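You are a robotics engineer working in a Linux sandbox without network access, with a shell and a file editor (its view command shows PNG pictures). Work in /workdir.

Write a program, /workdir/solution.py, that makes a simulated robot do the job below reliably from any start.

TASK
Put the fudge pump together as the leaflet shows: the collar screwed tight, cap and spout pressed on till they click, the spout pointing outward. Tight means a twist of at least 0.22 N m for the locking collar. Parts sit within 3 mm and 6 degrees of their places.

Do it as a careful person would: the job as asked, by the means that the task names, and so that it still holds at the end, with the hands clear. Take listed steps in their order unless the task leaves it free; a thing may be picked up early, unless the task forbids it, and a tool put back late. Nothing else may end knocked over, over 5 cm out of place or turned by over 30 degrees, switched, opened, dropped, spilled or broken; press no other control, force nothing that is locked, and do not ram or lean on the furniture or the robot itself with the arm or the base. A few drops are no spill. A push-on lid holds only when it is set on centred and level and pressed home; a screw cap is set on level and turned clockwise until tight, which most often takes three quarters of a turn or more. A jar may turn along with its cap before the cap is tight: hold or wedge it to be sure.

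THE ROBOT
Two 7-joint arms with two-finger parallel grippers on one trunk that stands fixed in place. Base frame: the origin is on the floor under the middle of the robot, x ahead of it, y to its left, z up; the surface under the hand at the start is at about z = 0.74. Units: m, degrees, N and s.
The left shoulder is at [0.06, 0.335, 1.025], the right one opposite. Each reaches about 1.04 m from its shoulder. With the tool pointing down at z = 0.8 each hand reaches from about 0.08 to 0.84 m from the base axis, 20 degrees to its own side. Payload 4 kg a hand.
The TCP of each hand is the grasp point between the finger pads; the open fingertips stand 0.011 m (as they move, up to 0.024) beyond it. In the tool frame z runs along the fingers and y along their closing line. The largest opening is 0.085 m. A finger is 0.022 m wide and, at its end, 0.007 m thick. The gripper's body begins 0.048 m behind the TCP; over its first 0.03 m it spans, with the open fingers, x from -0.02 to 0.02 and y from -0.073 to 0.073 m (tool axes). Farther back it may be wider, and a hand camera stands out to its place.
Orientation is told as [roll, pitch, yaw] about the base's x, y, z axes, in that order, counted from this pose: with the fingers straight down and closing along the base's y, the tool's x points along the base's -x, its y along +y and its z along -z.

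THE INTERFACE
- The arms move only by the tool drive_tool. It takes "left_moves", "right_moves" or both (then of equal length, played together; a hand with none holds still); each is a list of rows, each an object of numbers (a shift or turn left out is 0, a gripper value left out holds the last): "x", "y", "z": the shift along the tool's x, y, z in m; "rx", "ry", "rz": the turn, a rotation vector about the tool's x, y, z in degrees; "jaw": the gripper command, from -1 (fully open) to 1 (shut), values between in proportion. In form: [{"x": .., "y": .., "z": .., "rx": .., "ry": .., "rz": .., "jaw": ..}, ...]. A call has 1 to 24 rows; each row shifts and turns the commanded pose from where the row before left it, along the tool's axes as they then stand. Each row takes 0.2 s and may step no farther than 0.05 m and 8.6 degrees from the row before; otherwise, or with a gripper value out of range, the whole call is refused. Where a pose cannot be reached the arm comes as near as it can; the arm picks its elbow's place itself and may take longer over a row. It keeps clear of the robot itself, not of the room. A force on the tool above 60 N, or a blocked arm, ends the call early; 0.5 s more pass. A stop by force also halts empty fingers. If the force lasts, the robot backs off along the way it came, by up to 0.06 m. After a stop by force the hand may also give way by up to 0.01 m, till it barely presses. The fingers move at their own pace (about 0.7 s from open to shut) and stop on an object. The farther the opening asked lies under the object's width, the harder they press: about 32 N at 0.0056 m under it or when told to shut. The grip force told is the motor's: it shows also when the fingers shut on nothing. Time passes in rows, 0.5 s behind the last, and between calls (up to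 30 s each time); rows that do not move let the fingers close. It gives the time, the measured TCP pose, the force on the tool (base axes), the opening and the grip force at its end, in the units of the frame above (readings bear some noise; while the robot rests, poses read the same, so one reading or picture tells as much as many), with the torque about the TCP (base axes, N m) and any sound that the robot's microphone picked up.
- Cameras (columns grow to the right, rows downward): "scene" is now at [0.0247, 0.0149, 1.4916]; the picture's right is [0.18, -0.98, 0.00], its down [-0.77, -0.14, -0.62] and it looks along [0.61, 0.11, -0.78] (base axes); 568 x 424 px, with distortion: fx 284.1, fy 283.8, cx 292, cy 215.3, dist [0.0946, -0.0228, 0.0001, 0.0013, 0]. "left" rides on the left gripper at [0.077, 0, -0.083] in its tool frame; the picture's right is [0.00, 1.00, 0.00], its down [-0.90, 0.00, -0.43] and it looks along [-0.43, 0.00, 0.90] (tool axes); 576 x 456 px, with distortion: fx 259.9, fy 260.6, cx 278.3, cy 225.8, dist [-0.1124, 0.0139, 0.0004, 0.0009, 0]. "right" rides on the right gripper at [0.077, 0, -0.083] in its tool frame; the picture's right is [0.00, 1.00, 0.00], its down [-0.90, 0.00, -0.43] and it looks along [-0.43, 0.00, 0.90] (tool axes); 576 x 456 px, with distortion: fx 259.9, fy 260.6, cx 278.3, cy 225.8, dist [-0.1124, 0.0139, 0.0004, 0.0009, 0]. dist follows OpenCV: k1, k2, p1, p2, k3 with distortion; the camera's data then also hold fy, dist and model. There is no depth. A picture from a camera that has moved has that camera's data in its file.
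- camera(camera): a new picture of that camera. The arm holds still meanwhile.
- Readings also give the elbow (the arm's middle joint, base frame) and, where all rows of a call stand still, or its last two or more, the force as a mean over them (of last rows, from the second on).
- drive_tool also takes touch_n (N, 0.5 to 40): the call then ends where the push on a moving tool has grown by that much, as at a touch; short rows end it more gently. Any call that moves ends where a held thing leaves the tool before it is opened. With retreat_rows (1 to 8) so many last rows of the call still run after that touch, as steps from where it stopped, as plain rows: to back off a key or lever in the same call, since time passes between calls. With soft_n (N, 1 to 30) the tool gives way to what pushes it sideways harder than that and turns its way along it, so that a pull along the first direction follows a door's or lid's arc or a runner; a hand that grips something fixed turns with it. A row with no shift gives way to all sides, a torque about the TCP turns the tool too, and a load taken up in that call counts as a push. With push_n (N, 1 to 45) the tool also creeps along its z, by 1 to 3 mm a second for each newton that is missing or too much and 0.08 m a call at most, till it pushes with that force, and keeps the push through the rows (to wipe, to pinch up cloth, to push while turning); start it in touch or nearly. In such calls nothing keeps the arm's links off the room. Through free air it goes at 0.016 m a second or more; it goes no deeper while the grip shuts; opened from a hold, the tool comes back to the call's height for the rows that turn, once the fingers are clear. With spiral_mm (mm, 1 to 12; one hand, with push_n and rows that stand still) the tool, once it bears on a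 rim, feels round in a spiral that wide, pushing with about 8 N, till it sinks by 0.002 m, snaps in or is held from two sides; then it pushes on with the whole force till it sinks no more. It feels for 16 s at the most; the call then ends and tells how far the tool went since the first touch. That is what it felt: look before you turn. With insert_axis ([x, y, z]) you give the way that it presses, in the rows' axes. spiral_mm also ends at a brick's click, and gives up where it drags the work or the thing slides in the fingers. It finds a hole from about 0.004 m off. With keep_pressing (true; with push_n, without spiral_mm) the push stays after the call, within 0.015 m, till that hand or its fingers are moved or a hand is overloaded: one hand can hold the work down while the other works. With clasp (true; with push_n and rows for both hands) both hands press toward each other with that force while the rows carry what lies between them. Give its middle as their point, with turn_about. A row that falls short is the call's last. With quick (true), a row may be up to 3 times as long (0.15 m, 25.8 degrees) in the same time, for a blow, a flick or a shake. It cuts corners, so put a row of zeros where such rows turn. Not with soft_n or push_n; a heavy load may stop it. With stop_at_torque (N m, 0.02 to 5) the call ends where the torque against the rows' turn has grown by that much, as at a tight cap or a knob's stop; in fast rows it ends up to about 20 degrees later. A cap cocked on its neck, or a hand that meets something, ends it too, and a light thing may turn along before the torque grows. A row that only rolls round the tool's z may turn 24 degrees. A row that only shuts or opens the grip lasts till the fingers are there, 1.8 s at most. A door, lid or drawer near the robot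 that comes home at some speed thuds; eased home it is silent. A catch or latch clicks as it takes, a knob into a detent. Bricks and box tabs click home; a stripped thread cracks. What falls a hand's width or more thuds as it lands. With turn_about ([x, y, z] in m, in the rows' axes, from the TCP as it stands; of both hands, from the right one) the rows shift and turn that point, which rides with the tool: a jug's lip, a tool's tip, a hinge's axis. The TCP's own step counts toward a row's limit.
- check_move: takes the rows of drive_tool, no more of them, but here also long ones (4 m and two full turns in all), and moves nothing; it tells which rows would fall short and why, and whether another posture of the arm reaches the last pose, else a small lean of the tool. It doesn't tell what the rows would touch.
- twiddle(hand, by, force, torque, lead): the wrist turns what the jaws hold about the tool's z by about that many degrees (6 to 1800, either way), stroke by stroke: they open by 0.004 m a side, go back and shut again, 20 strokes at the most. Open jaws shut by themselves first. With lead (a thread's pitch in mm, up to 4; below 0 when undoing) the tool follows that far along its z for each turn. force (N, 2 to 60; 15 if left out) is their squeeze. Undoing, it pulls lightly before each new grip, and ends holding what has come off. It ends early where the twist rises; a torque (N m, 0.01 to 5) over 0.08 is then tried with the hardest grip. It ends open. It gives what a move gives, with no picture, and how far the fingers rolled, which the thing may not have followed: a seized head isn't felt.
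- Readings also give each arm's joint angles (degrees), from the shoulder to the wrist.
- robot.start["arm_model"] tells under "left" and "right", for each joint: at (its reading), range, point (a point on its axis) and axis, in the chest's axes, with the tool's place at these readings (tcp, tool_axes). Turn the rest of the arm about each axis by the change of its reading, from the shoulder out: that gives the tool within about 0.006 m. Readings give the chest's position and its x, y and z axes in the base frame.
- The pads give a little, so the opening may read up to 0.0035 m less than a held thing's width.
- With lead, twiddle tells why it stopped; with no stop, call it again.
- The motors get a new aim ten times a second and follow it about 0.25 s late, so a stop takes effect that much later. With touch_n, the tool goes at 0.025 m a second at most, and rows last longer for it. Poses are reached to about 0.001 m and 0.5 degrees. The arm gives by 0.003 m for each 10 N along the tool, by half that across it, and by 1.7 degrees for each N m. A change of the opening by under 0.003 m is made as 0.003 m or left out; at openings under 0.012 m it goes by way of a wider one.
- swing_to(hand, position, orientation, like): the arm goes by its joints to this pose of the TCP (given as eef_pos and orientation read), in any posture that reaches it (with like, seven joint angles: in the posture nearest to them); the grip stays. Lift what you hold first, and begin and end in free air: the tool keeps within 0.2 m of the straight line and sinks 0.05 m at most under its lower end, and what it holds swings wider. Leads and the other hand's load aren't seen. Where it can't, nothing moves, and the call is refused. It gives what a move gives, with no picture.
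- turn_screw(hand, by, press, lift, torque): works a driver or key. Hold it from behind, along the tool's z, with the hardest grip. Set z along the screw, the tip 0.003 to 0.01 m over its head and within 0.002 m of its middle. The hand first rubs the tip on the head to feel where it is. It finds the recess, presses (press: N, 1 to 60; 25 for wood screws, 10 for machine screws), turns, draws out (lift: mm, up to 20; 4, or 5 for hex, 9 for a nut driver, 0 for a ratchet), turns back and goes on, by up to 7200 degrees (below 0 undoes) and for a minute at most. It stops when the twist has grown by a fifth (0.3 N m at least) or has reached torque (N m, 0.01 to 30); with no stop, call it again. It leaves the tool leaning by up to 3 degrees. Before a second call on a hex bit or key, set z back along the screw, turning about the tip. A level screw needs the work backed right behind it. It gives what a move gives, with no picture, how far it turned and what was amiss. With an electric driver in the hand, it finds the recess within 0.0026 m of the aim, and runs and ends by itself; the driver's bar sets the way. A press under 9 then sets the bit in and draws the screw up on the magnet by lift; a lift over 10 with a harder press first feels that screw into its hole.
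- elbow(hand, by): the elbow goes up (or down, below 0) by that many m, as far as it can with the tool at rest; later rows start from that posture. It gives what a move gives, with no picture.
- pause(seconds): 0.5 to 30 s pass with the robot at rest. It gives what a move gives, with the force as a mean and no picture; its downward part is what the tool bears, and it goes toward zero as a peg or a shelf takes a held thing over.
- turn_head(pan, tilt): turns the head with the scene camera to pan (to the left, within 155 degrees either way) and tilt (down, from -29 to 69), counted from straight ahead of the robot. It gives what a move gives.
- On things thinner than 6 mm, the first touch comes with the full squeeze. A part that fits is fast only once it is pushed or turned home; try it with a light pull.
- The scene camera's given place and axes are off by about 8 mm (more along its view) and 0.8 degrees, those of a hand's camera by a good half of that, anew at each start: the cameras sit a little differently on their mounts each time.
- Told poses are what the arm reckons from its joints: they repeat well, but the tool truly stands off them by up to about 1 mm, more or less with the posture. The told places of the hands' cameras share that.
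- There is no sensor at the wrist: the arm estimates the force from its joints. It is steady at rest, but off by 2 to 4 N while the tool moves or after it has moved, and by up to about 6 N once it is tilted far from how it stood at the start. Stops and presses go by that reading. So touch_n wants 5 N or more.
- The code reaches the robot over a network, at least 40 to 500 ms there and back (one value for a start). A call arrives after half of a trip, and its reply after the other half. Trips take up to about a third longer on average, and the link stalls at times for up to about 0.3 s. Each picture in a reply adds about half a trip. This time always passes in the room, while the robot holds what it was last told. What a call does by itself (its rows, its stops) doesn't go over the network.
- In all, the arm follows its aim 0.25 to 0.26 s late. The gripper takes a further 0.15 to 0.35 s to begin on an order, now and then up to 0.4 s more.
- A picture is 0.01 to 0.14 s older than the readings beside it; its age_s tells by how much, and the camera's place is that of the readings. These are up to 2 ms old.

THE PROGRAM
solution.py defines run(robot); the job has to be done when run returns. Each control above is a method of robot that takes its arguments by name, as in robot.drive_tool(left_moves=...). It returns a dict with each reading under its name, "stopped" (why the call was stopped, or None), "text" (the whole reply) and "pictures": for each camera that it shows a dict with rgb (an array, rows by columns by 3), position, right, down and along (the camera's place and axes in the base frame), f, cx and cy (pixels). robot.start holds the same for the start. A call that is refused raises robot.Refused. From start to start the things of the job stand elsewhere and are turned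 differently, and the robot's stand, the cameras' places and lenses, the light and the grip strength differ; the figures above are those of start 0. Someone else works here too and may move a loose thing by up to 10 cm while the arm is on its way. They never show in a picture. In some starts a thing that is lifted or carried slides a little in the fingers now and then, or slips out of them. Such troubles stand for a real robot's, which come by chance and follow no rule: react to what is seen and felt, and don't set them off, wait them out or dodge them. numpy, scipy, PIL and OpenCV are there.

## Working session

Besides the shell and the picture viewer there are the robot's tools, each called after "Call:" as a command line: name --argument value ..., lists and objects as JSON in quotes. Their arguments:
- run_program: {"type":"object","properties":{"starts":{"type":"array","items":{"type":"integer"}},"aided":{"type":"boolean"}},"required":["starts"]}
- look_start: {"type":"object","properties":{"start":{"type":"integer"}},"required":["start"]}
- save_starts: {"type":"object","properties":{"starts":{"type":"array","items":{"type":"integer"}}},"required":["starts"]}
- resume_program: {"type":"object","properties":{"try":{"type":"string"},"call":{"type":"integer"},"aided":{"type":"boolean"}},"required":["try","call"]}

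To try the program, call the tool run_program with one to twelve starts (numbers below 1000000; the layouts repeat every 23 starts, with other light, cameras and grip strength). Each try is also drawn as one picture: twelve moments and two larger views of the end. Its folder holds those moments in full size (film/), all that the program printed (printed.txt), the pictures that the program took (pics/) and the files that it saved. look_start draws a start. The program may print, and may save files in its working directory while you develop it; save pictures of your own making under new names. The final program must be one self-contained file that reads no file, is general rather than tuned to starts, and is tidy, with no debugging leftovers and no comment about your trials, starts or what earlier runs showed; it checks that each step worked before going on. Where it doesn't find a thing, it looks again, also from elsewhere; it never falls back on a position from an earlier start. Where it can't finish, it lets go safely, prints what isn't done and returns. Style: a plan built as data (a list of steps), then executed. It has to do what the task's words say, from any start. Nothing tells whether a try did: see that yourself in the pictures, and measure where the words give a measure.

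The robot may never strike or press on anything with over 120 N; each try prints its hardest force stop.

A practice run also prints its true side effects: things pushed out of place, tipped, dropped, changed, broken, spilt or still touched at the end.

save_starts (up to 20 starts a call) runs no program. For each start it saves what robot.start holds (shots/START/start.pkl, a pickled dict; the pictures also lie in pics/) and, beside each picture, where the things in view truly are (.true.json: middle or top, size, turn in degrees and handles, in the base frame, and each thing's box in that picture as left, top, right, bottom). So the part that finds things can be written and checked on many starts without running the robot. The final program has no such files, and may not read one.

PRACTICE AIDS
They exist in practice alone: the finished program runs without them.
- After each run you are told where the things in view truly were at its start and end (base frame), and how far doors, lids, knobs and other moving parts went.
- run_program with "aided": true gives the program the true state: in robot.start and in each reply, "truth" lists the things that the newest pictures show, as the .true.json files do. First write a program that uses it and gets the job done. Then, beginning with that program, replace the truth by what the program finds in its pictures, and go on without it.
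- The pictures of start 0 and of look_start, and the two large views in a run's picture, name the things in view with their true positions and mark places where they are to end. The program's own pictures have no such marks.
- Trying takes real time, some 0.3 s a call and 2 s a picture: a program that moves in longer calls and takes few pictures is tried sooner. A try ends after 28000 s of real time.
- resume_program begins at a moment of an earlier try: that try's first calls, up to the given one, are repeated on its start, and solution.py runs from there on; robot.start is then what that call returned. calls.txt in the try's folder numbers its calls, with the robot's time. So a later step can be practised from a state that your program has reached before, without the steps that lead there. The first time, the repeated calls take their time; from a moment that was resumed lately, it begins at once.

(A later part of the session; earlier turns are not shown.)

```bash
cd /workdir && awk '/== screw/,/== put the first ring/' runs/020_start1/trace.txt | sed -n '/^  49[0-9] /,/^  582 /p' | cut -c1-330; sed -n '500,524p' runs/020_start1/calls.txt | xargs; cat dev/e6.py dev/e7.py | head -70
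```

```text
  490 t684 r swing    [ 582.1 -266.1  996.6] F [ 0.1  0.9 -0.9] Mz 0.02 w 51.1   [ -3  20  -2  96 -18  47  45]
  491 t686 r swing    [ 359.7 -469.4 1020.4] F [-1.   0.5 -0.1] Mz 0.02 w 51.1   [-26  -1   4 114  -6  59  32]
  493 t690 l swing    [593.6 122.4 917.1] F [0.9 0.9 3. ] Mz 0.41 w 85.3   [20 42 -2 69  1 69  8]
  494 t692 l swing    [649.4 100.8 917.2] F [ 0.9 -1.1  1.6] Mz 0.15 w 85.3   [21 51 -1 51  1 78  8]
  497 picture
 refit body err [-0.7  1.4  0.2] tilt 0.0/0 yaw 0.7 
  498 t696 l drive 1 jaw  [650.1  99.7 917.6] F [ 1.3 -1.   1.2] Mz 0.18 w 45.4   
  500 t698 l drive 2   [648.5 101.3 892.6] F [ 1.7 -0.6  2.8] Mz 0.20 w 45.4   
  502 t700 l drive 1 jaw  [648.6 101.3 892.7] F [ 1.4 -0.7  3. ] Mz 0.19 w 38.9   
  504 t708 l drive 24  {'push_n': 20, 'stop_at_torque': 0.3} [651.2 101.2 891.5] F [ 0.1 -0.6 19.6] Mz 0.23 w 38.5   
 above -1.3 
  506 t710 l drive 1   [651.2 101.2 891.5] F [ 2.8 -1.8 10.6] Mz 0.33 w 38.5   
  508 t712 l drive 1   [651.1 101.2 891.6] F [ 4.2 -2.5  5.1] Mz 0.33 w 38.5   
  510 t713 l drive 1   [651.1 101.3 891.6] F [ 4.8 -2.9  3.7] Mz 0.33 w 38.5   
  512 t716 l drive 1 jaw  [651.1 101.3 891.5] F [-0.1 -1.   2.2] Mz 0.28 w 45.4   
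  514 t722 l drive 21   [646.  102.  890.9] F [ 2.8 -1.4  4.6] Mz 0.13 w 45.4   
  516 t724 l drive 1   [649.5 101.3 891.1] F [1.7 0.  3.6] Mz 0.24 w 45.4   
  518 t726 l drive 1   [649.2 101.7 891.3] F [ 1.9 -0.5  3.2] Mz 0.28 w 45.4   
  520 t728 l drive 1 jaw  [648.8 101.3 892.2] F [ 1.1 -0.2  5.5] Mz 0.17 w 39.6   
  522 t735 l drive 24  {'push_n': 20, 'stop_at_torque': 0.3} [651.1 101.2 891.2] F [ 0.2  1.1 20.8] Mz 0.25 w 39.6   
 above -0.3 
  524 t737 l drive 1   [651.1 101.1 891.2] F [ 3.7 -0.1 10.6] Mz 0.24 w 39.6   
  526 t739 l drive 1   [651.  101.1 891.2] F [ 5.3 -0.8  4.9] Mz 0.27 w 39.6   
  528 t741 l drive 1   [651.  101.2 891.3] F [ 5.6 -1.1  3.6] Mz 0.27 w 39.6   
  530 t744 l drive 1 jaw  [650.9 101.2 891. ] F [-0.3 -0.1  2.4] Mz 0.25 w 44.6   
  532 t749 l drive 20   [646.4 101.3 891.1] F [ 0.5 -1.1  2.4] Mz 0.16 w 44.6   
  534 t751 l drive 1   [649.  101.9 890.6] F [ 0.7 -1.7  1.7] Mz 0.19 w 44.6   
  536 t753 l drive 1   [649.6 100.9 891.9] F [-0.4 -1.7  1.6] Mz 0.19 w 44.6   
  538 t755 l drive 1   [648.7 101.8 890.7] F [ 0.2 -1.4  2.1] Mz 0.26 w 44.6   
  540 t758 l drive 1 jaw  [648.6 101.3 891.4] F [-1.8 -2.1  1.3] Mz 0.16 w 39.2   
  542 t765 l drive 24  {'push_n': 20, 'stop_at_torque': 0.3} [651.3 101.3 890.7] F [ 0.2 -1.  18.5] Mz 0.18 w 38.9   
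 above -0.5 
  544 t767 l drive 1   [651.2 101.4 890.8] F [ 3.6 -2.3  9.3] Mz 0.12 w 38.9   
  546 t769 l drive 1   [651.2 101.4 890.8] F [ 2.7 -3.1  5.7] Mz 0.11 w 38.9   
  548 t771 l drive 1   [651.1 101.6 890.9] F [ 4.4 -2.8  4.3] Mz 0.10 w 38.9   
  550 t774 l drive 1 jaw  [651.3 101.6 890.8] F [ 0.6 -0.7  1.9] Mz 0.21 w 45.4   
  552 t780 l drive 20   [646.7 101.3 889.9] F [ 0.6 -1.   4.3] Mz 0.26 w 45.4   
  554 t782 l drive 1   [648.7 102.1 889.9] F [-1.1 -1.5  3.1] Mz 0.18 w 45.4   
  556 t784 l drive 1   [649.4 101.3 891.3] F [-0.8 -1.7  1. ] Mz 0.29 w 45.4   
  558 t786 l drive 1 jaw  [649.2 101.1 891.2] F [-1.5 -1.9  0.9] Mz 0.26 w 39.6   
  560 t793 l drive 24  {'push_n': 20, 'stop_at_torque': 0.3} [650.2 100.7 890.2] F [-1.9 -0.2 19.6] Mz 0.15 w 39.6   
 above -0.5 
  562 t795 l drive 1   [650.3 100.7 890.2] F [ 1.  -1.4  9. ] Mz 0.16 w 39.6   
  564 t797 l drive 1   [650.2 100.7 890.2] F [ 2.6 -2.4  4.8] Mz 0.16 w 39.6   
  566 t799 l drive 1   [650.2 100.7 890.2] F [ 2.5 -2.3  3.9] Mz 0.16 w 39.6   
  568 t802 l drive 1 jaw  [650.3 100.7 890.2] F [-0.4 -0.5  1.1] Mz 0.16 w 44.6   
  570 t808 l drive 20   [648.2 102.7 889.7] F [ 2.  -1.3  3.5] Mz 0.13 w 45.4   
  572 t809 l drive 1   [648.6 101.6 889.6] F [1.1 0.3 4. ] Mz 0.12 w 44.6   
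  574 t811 l drive 1   [649.3 101.  889.6] F [ 1.  -0.4  2.6] Mz 0.17 w 44.6   
  576 t813 l drive 1   [648.9 101.4 889.6] F [ 1.7 -1.4  1.5] Mz 0.12 w 44.6   
  578 t816 l drive 1 jaw  [648.7 101.3 890.6] F [ 0.8 -0.9  4.9] Mz 0.04 w 39.2   
  580 t819 l drive 24  {'push_n': 20, 'stop_at_torque': 0.3} [648.9 101.5 890.5] F [ 2.4 -1.1  1.4] Mz 0.16 w 39.2 stopped in row 4 (left hand): the torque grew by the amount asked; the commanded pose is n  
 above 0.3 
  582 t821 l drive 1 jaw  [648.8 101.6 890.4] F [ 2.1 -1.3  0.4] Mz 0.19 w 45.4   
500 697.6 s drive_tool 501 698.7 s pause 502 700.4 s drive_tool 503 701.5 s pause 504 707.7 s drive_tool 505 708.8 s pause 506 709.6 s drive_tool 507 710.6 s pause 508 711.5 s drive_tool 509 712.5 s pause 510 713.3 s drive_tool 511 714.4 s pause 512 716.0 s drive_tool 513 717.1 s pause 514 721.9 s drive_tool 515 723.0 s pause 516 723.8 s drive_tool 517 724.9 s pause 518 725.7 s drive_tool 519 726.8 s pause 520 728.4 s drive_tool 521 729.5 s pause 522 735.3 s drive_tool 523 736.4 s pause 524 737.2 s drive_tool
def run(robot):
    b=B3(robot); b.rest(); h=b.h='left'
    print(b.last["left_joint angles"]); b.drive(h,[dict(rz=-20.)]*9); b.rest(); b.go(h,[.65,.1,.892],tool(40)); print(b.last["left_joint angles"]); b.jaw(h,0); b.rest(); print(b.last['left_moment'])
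    for k,a in enumerate([40,30,20]+[8]*12):
        n=int(np.ceil(a/8)); r=b.drive(h,[dict(rz=a/n)]*n+[{}]*3,push_n=25)
        print(k,r['left_eef_pos'],r['left_orientation'],r['left_contact_force'],r['left_moment'],r['left_gripper_width'],r['stopped'],r.get('heard'))
        b.see(h); print('     collar',b.t('collar')['yaw'],b.c('collar')[2],'body',b.t('body')['yaw'])
        if r['stopped'] or r.get('heard'): break
def run(robot):
    b=B3(robot); b.rest(); h=b.h='left'
    b.jaw(h,.06); b.by(h,Z*.1); b.see(h,'scene',show=['collar','body','pump plunger'])
    rod=b.c('pump plunger')+Z*.059
    for k,(foot,az,dx) in enumerate((([.532,.154,.74],-60,0),([.79,.049,.74],-80,.002))):
        w=.026; foot=np.array(foot); R=tool(az,35); off=gp(R,w,.0015)
        b.swing(h,[.6,.25,1.05],R)
        b.pick(h,foot+off,R,w,back=.1); b.by(h,Z*.12)
        R2=tool(-50,35); off=R2@R.T@off
        b.swing(h,rod+off+Z*.006,R2); b.see(h); c=max(b.rings,key=lambda t:t['centre'][2]); print(c['centre'],c['tilt'])
        b.by(h,np.r_[rod[:2]-c['centre'][:2],0]+[dx,0,0]); b.see(h)
        zs=.878+.014*k+off[2]
        if b.go(h,np.r_[b.pose(h)[0][:2],zs-.002],touch_n=5,tag='ring down') and b.pose(h)[0][2]>zs+.01:
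            b.see(h,show=['portion','pump plunger']); b.spiral(h,8,3); b.see(h,show=['portion','pump plunger','body'])
            b.go(h,np.r_[b.pose(h)[0][:2],zs-.002],touch_n=5,tag='ring down')
        b.jaw(h,.045); b.by(h,-R2[:,2]*.08); b.see(h,show=['portion','pump plunger','body'])
    b.swing(h,[.45,.4,1.05],tool(0))
    h='right'; w=.038; R=tool(0,35); foot=b.c('cap')-Z*.0165; off=gp(R,w,.014)
    b.pick(h,foot+off,R,w,wo=.07,back=.1); b.by(h,Z*.13)
    R2=tool(36,35); off=R2@R.T@off; rod=b.c('pump plunger')+Z*.059
    b.swing(h,rod+off+Z*.006,R2); b.align(h,'cap',rod[:2])
    b.by(h,-Z*.035,touch_n=5,tag='cap down'); b.see(h,show=['cap','pump plunger'])
    for k in range(8):
        b.by(h,-Z*.002,tag='press'); b.see(h); print('      ',b.t('cap')['foot_top_z'],b.t('cap')['tilt'],b.t('pump plunger')['foot_top_z'])
        if b.last[h+'_contact_force'][2]>32: break
    b.jaw(h,.06); b.by(h,-R2[:,2]*.08); b.see(h,show=['cap','pump plunger','portion','body'])
    # spout
    t=b.t('spout'); ex=turn(Z,t['yaw'])[:,0]; ez=np.cross(ex,Z)*np.sin(np.radians(t['tilt']))+Z*np.cos(np.radians(t['tilt'])); S=np.c_[ex,np.cross(ez,ex),ez]
    o=b.c('spout')-S@[.024,0,.035]; w=.029
    G=tool(-90,80); g=np.array([0,0,.014])-G[:,2]*(tip(w)-.010)
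    b.swing(h,[.5,-.2,1.03],tool(0,20)); b.swing(h,o+S@g+Z*.1,S@G); b.see(h)
    b.pick(h,o+S@g,S@G,w,back=.1); b.see(h,show=['spout']); b.by(h,Z*.08)
    tb=b.t('body'); tube=b.c('body')+turn(Z,tb['yaw'])@[.034,0,0]; tube[2]=.854
    S2=turn(Z,tb['yaw']-90); b.swing(h,[.6,-.15,1.0],S2@G); b.swing(h,tube+S2@g+Z*.01,S2@G); b.see(h,show=['spout','body'])
    b.save()
```

```bash
cd /workdir; ls; wc -l src/* dev/*.py; cat src/00_geometry.py src/10_shapes.py
```

```text
dev
dump.py
pics
runs
shots
solution.py
src
start0
    94 src/00_geometry.py
   221 src/10_shapes.py
   223 src/20_vision.py
   256 src/25_search.py
   221 src/30_arm.py
   194 src/40_planning.py
   373 src/50_job.py
    84 src/60_plan.py
    16 dev/build.py
     7 dev/crop.py
    85 dev/devtail.py
    13 dev/e1.py
    11 dev/e10.py
    26 dev/e2.py
    32 dev/e3.py
    22 dev/e4.py
    25 dev/e5.py
     8 dev/e6.py
    35 dev/e7.py
    20 dev/e8.py
    14 dev/e9.py
    71 dev/gripcal.py
    80 dev/kin.py
    59 dev/lib0.py
    60 dev/lib1.py
    92 dev/load.py
    10 dev/m1.py
    36 dev/m2.py
    23 dev/m3.py
    74 dev/meas.py
     6 dev/mem.py
    17 dev/mont.py
    72 dev/p1.py
     7 dev/p2.py
    13 dev/p3.py
    34 dev/s1.py
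    12 dev/s2.py
     9 dev/sumr.py
    16 dev/top.py
    10 dev/v1.py
  2681 total
from dataclasses import dataclass
from functools import cached_property
from itertools import product

import cv2
import numpy as np
from scipy.spatial.transform import Rotation

X, Y, Z = np.eye(3)
MM = 0.001
TABLE = 0.740
BOARD = 8 * MM
OPEN = 85 * MM


# ---------------------------------------------------------------- geometry

def turn(axis, angle):
    """Rotation matrices about unit axes, by angles in degrees."""
    vector = np.asarray(axis, float) * np.asarray(angle, float)[..., None]
    return Rotation.from_rotvec(vector.reshape(-1, 3), degrees=True).as_matrix().reshape(vector.shape + (3,))


def frame(rotation=np.eye(3), place=(0, 0, 0)):
    """4 x 4 poses from rotations and places."""
    rotation, place = np.asarray(rotation, float), np.asarray(place, float)
    pose = np.zeros(np.broadcast_shapes(rotation.shape[:-2], place.shape[:-1]) + (4, 4))
    pose[..., :3, :3], pose[..., :3, 3], pose[..., 3, 3] = rotation, place, 1
    return pose


def shift(by):
    return frame(place=by)


def spin(angle):
    return frame(turn(Z, angle))


def inverse(pose):
    return np.linalg.inv(pose)


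def carry(pose, points):
    """Points (n x 3) taken along by one pose or by a stack of poses."""
    return points @ np.swapaxes(pose[..., :3, :3], -1, -2) + pose[..., None, :3, 3]


def unit(vectors):
    return vectors / (np.linalg.norm(vectors, axis=-1, keepdims=True) + 1e-12)


def tilt(pose):
    """Angle between a pose's z and the vertical."""
    return np.degrees(np.arccos(np.clip(pose[..., 2, 2], -1, 1)))


def heading(vector):
    return np.degrees(np.arctan2(vector[..., 1], vector[..., 0]))


def wrapped(angle):
    return (angle + 180) % 360 - 180


def aligned(source, target):
    """The least rotation that takes one unit vector to another."""
    axis = np.cross(source, target)
    size = np.linalg.norm(axis)
    return turn(axis / size if size > 1e-9 else X, np.degrees(np.arctan2(size, source @ target)))


def levelled(pose):
    return frame(aligned(pose[:3, 2], Z) @ pose[:3, :3], pose[:3, 3])


def nudged(pose, step, pivot):
    """Poses shifted by step[:3] and turned by the rotation vector step[3:] about their own point pivot."""
    rotation = turn(step[..., 3:], np.degrees(1)) @ pose[..., :3, :3]
    return frame(rotation, pose[..., :3, 3] + step[..., :3] + (pose[..., :3, :3] - rotation) @ pivot)


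def leaning(bearing, lean):
    """Tool axes with the camera's side toward bearing and the fingers swung that way from straight down."""
    return turn(Z, bearing) @ turn(Y, -np.asarray(lean, float)) @ np.diag([1.0, -1, -1])


def spread(count):
    """Directions spread evenly over the sphere, from the top down."""
    k = np.arange(count) + 0.5
    z = 1 - 2 * k / count
    return np.c_[np.sqrt(1 - z * z) * np.cos(2.39996 * k), np.sqrt(1 - z * z) * np.sin(2.39996 * k), z]


# ---------------------------------------------------------------- what the things look like

class Shape:
    """Solids and visible edges of a rigid thing in its own frame. The builders take millimetres.

    An edge sample is a point, a tangent and a radius: with a radius, the edge is the outline of a round
    surface about that point and tangent, and so moves with the viewpoint.
    """
    SIGHTS = spread(400)

    def __init__(self, colour="plain", spacing=3.0, sparkle=0.0):
        self.colour, self.spacing, self.sparkle = colour, spacing, sparkle
        self.edges = np.zeros((0, 7))
        self.solids = []
        self.sketches = {}

    def _samples(self, points, tangents, radius=0.0):
        tangents = np.broadcast_to(unit(np.asarray(tangents, float)), points.shape)
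        for signed in {radius, -radius}:
            self.edges = np.r_[self.edges, np.c_[points * MM, tangents, np.full(len(points), signed * MM)]]
        return self

    def solid(self, kind, centre, half, rotation=np.eye(3)):
        self.solids.append((kind, frame(rotation, np.multiply(centre, MM)), np.multiply(half, MM)))
        return self

    def line(self, a, b, radius=0.0):
        a, b = np.asarray(a, float), np.asarray(b, float)
        count = max(1, round(np.linalg.norm(b - a) / self.spacing))
        return self._samples(a + np.outer((np.arange(count) + 0.5) / count, b - a), b - a, radius)

    def rim(self, z, radius, x=0, y=0, wire=0.0):
        spokes = turn(Z, np.linspace(0, 360, max(16, round(6.3 * radius / self.spacing)), endpoint=False)) @ X
        return self._samples(spokes * radius + (x, y, z), np.cross(Z, spokes), wire)

    def drum(self, low, high, radius, x=0, y=0, rims=(0, 1)):
        for end in rims:
            self.rim((low, high)[end], radius, x, y)
        return self.pipe([(x, y, low), (x, y, high)], radius)

    def pipe(self, path, radius):
        path = np.asarray(path, float)
        for a, b in zip(path, path[1:]):
            self.solid("drum", (a + b) / 2, (radius, radius, np.linalg.norm(b - a) / 2), aligned(Z, unit(b - a)))
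            self.line(a, b, radius)
        return self

    def ball(self, radius):
        """A mirror ball: its outline, and that of the lamps' glint in its upper half."""
        self._samples(np.tile(Z * radius, (20, 1)), spread(40)[:20], radius)
        self._samples(np.tile(Z * radius * 1.4, (10, 1)), spread(20)[:10], radius * 0.4)
        return self.solid("ball", Z * radius, (radius,) * 3)

    def coil(self, height, radius, wire, turns):
        wound = np.linspace(0, turns, 24 * turns)
        rise = np.interp(wound, [0.75, turns - 0.75], [wire, height - wire])
        path = turn(Z, 360 * wound) @ X * radius + np.outer(rise, Z)
        self._samples(path, np.gradient(path, axis=0))
        return self.solid("cage", Z * height / 2, (radius + wire, radius + wire, height / 2))

    def block(self, x, y, z):
        corners = [(x[0], y[0], z[1]), (x[1], y[0], z[1]), (x[1], y[1], z[1]), (x[0], y[1], z[1])]
        for a, b in zip(corners, corners[1:] + corners[:1]):
            self.line(a, b)
        return self.solid("block", np.mean([x, y, z], 1), np.ptp([x, y, z], axis=1) / 2)

    def plus(self, other, pose, edges=True):
        """A new shape of this and another; without its edges, the other only hides things."""
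        both = Shape(self.colour, self.spacing, self.sparkle)
        moved = np.c_[carry(pose, other.edges[:, :3]), other.edges[:, 3:6] @ pose[:3, :3].T, other.edges[:, 6]]
        both.edges = np.r_[self.edges, moved] if edges else self.edges
        both.solids = self.solids + [(kind, pose @ place, half) for kind, place, half in other.solids]
        return both

    @cached_property
    def hulls(self):
        """Points on the surface of each solid."""
        circle = turn(Z, np.arange(0, 360, 22.5)) @ X
        forms = {"block": np.array(list(product(np.linspace(-1, 1, 7), repeat=3))), "ball": spread(40)}
        return [carry(place, forms.get(kind, np.r_[circle - Z, circle, circle + Z]) * half)
                for kind, place, half in self.solids]

    @cached_property
    def skin(self):
        return np.concatenate(self.hulls)

    def hides(self, points, eye):
        """Which points lie behind this shape's round solids for an eye."""
        hidden = np.zeros(len(points), bool)
        for kind, place, half in self.solids:
            if kind == "drum":
                start = (points - place[:3, 3]) @ place[:3, :3]
                way = (eye - points) @ place[:3, :3] + 1e-12
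                radius, reach = half[0] - 0.4 * MM, half[2] - 0.2 * MM
                a, b = (way[:, :2] ** 2).sum(1), (start[:, :2] * way[:, :2]).sum(1)
                square = b * b - a * ((start[:, :2] ** 2).sum(1) - radius ** 2)
                root = np.sqrt(np.maximum(square, 0))
                ends = np.sort([(-reach - start[:, 2]) / way[:, 2], (reach - start[:, 2]) / way[:, 2]], axis=0)
                entry = np.maximum(np.maximum((-b - root) / a, ends[0]), 0)
                hidden |= (square > 0) & (entry < np.minimum((root - b) / a, ends[1]))
        return hidden

    def outline(self, eye):
        """Points and tangents of the edges that an eye sees."""
        points, tangents, radius = self.edges[:, :3], self.edges[:, 3:6], self.edges[:, 6:]
        sight = eye - points
        across = sight - tangents * (sight * tangents).sum(1, keepdims=True)
        sine = np.minimum(np.abs(radius) / (np.linalg.norm(across, axis=1, keepdims=True) + 1e-9), 1)
        across = unit(across)
        points = points + np.abs(radius) * sine * across + radius * np.sqrt(1 - sine ** 2) * np.cross(tangents, across)
        seen = ~self.hides(points, eye) & (np.abs((unit(sight) * tangents).sum(1)) < 0.95)
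        return points[seen], tangents[seen]

    def sketch(self, eyes, count):
        """For each eye, so many samples of the outline from the nearest stock viewpoint."""
        middle = self.edges[:, :3].mean(0)
        sights, which = np.unique(np.argmax((eyes - middle).astype("f") @ self.SIGHTS.T.astype("f"), 1),
                                  return_inverse=True)
        for sight in sights:
            if (sight, count) not in self.sketches:
                samples = np.hstack(self.outline(middle + 0.25 * self.SIGHTS[sight]))
                samples = samples if len(samples) else self.edges[:, :6]
                self.sketches[sight, count] = samples[np.linspace(0, len(samples) - 1, count).astype(int)].astype("f")
        return np.array([self.sketches[sight, count] for sight in sights])[which]

    def distance(self, points):
        """Signed distance from points to the solids."""
        least = np.full(points.shape[:-1], np.inf)
        for kind, place, half in self.solids:
            local = np.abs((points - place[:3, 3]) @ place[:3, :3])
            if kind == "block":
                beyond = local - half
            elif kind == "ball":
                beyond = np.linalg.norm(local, axis=-1, keepdims=True) - half[0]
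            else:
                beyond = np.stack([np.hypot(local[..., 0], local[..., 1]) - half[0], local[..., 2] - half[2]], -1)
            least = np.minimum(least, np.linalg.norm(np.maximum(beyond, 0), axis=-1) + np.minimum(beyond.max(-1), 0))
        return least


def leaflet_shape():
    """A tent card: x runs from the middle of its front foot to the back."""
    sheet = Shape(spacing=10).block((0, 300), (-210, 210), (-2, 0)).line((99, -202, 0), (99, 202, 0))
    for column, low, high in ((-202, 8, 290), (-101, 99, 290), (-51, 8, 99), (0, 99, 290), (101, 8, 290), (202, 8, 290)):
        sheet.line((low, column, 0), (high, column, 0))
    return Shape().plus(sheet, frame(turn(Y, -62))).solid("block", (167, 0, 132), (2, 210, 135), turn(Y, -11))


def board_shape(length, width, ribs, studs):
    board = Shape("teal", 8).block((-length / 2, length / 2), (-width / 2, width / 2), (0, 8))
    for x, y, height in ribs:
        board.block(x, y, (8, height))
    for x, y, radius, height in studs:
        board.drum(8, height, radius, x, y, rims=(1,))
    return board


BODY = (Shape(spacing=4).drum(0, 8, 58).drum(8, 96, 21.7, -12, rims=()).drum(96, 100, 27.4, -12)
        .drum(100, 116, 22.2, -12, rims=(1,)).rim(116, 17.4, -12).drum(8, 114, 10.5, 34, rims=(1,)).rim(114, 7.5, 34))
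BALL = Shape(sparkle=1).ball(8)
SPRING = Shape(sparkle=0.5).coil(50, 15.7, 1.1, 7)
PLUNGER = Shape().drum(0, 18, 16.9).drum(18, 116.5, 5.8, rims=(1,))
COVER = Shape(spacing=5).drum(0, 3, 70, rims=(1,)).rim(3, 22.6, -6.5).rim(3, 11, 39.5).drum(3, 19, 7.3, -54.5)
COLLAR = Shape().drum(0, 19.5, 26.6).drum(19.5, 34, 19.5, rims=(1,)).rim(34, 6.7)
RING = Shape("yellow").drum(0, 14, 13).rim(14, 6.5).rim(0, 6.5)
CAP = Shape("dark").drum(0, 17.5, 11.3, rims=(0,)).drum(17.5, 28.5, 18.6).solid("drum", (0, 0, 30), (10, 10, 3))
SPOUT = (Shape().drum(0, 21, 14.5).rim(0, 11.3).rim(11, 14.5)
         .pipe([(0, 0, 21), (0, 0, 52), (3.5, 0, 58.7), (10, 0, 62), (42, 0, 63.3), (50, 0, 59.5), (56, 0, 42)], 5.9))
SMALL_BOARD = board_shape(220, 160, [((78, 82), (34, 50), 64)],
                          [(-76, 38, 18, 13), (-8, 42, 4, 15), (46, 42, 9.5, 17), (-72, -48, 9, 14.5),
                           (-24, -48, 7.5, 14.5), (26, -49, 4, 15), (76, -49, 4, 15)])
LARGE_BOARD = board_shape(230, 170, [((-81, -3), (32, 40), 16), ((-81, -3), (-40, -32), 16)],
                          [(75, 43, 22, 22), (75, -43, 10, 20)])
LEAFLET = leaflet_shape()
ROD = Shape(spacing=2).drum(-30, -1.5, 5.8, rims=(1,))
FINISHED = Shape().drum(100, 119, 70, -5.5).drum(119, 138, 27, -12).drum(138, 209, 19, -12)
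BARREL, TUBE = -12, 34
NECK_TOP, TUBE_TOP, ROD_TOP = 116, 114, 190


def fingertip(opening):
    """How far the fingertips stand beyond the TCP."""
    return np.interp(opening, [0, 0.02, 0.04, 0.06, OPEN], [0.0241, 0.0242, 0.0225, 0.0189, 0.011])


def hand_pieces(opening):
    """Points on each convex piece of the gripper in the tool frame; the two pads come first."""
    y, tip = opening / 2 / MM, fingertip(opening) / MM
    bend = np.interp(opening, [0, OPEN], [0, 1])
    knee = np.array([54 + 9 * bend, -62 - 22 * bend])
    profiles = [(11, [(y, tip), (y + 7, tip), (y + 13, tip - 37), (y, tip - 37)]),
                (13.5, [(y + 1, tip - 37), (y + 15, tip - 33), (y + 32, tip - 49), (y + 24, tip - 59)]),
                (19.5, [(y + 1, tip - 41), (y + 14, tip - 41), (20, -79), (6, -73)]),
                (13.5, [(y + 19, tip - 48), (y + 32, tip - 49), knee + (8, 0), knee - (8, 4)]),
                (20, [(0, -48), (24, -48), (37, -78), (0, -78)])]
    pieces = []
    for half, corners in profiles:
        corners = np.array(corners, float)
        spacing = 12 if pieces else 6
        ring = np.concatenate([np.linspace(a, b, int(np.linalg.norm(b - a) / spacing) + 1, endpoint=False)
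                               for a, b in zip(corners, np.roll(corners, -1, 0))])
        side = np.array([(x, *point) for x in np.linspace(-half, half, 3 if pieces else 5) for point in ring]) * MM
        pieces += [side, side * (1, -1, 1)]
    return pieces


def hand_spheres(opening):
    """Spheres (centre and radius) that stand for the gripper, its camera and the wrist, with their safety margins."""
    fingers = [np.c_[piece, np.full(len(piece), MM if k < 2 else 2.5 * MM)]
               for k, piece in enumerate(hand_pieces(opening))]
    wrist = [(0, 0, -110, 42), (0, 0, -150, 47), (0, 0, -200, 50), (0, 0, -255, 52), (77, 12, -94, 24),
             (77, -12, -94, 24), (45, 0, -108, 26), (55, 0, -160, 30), (-48, 0, -112, 26)]
    return np.concatenate(fingers + [np.array(wrist) * MM])


def placed(poses, spheres):
    """Spheres taken along by a stack of poses."""
    centres = carry(poses, spheres[:, :3])
    return np.concatenate([centres, np.broadcast_to(spheres[:, 3:], centres.shape[:-1] + (1,))], -1)
```

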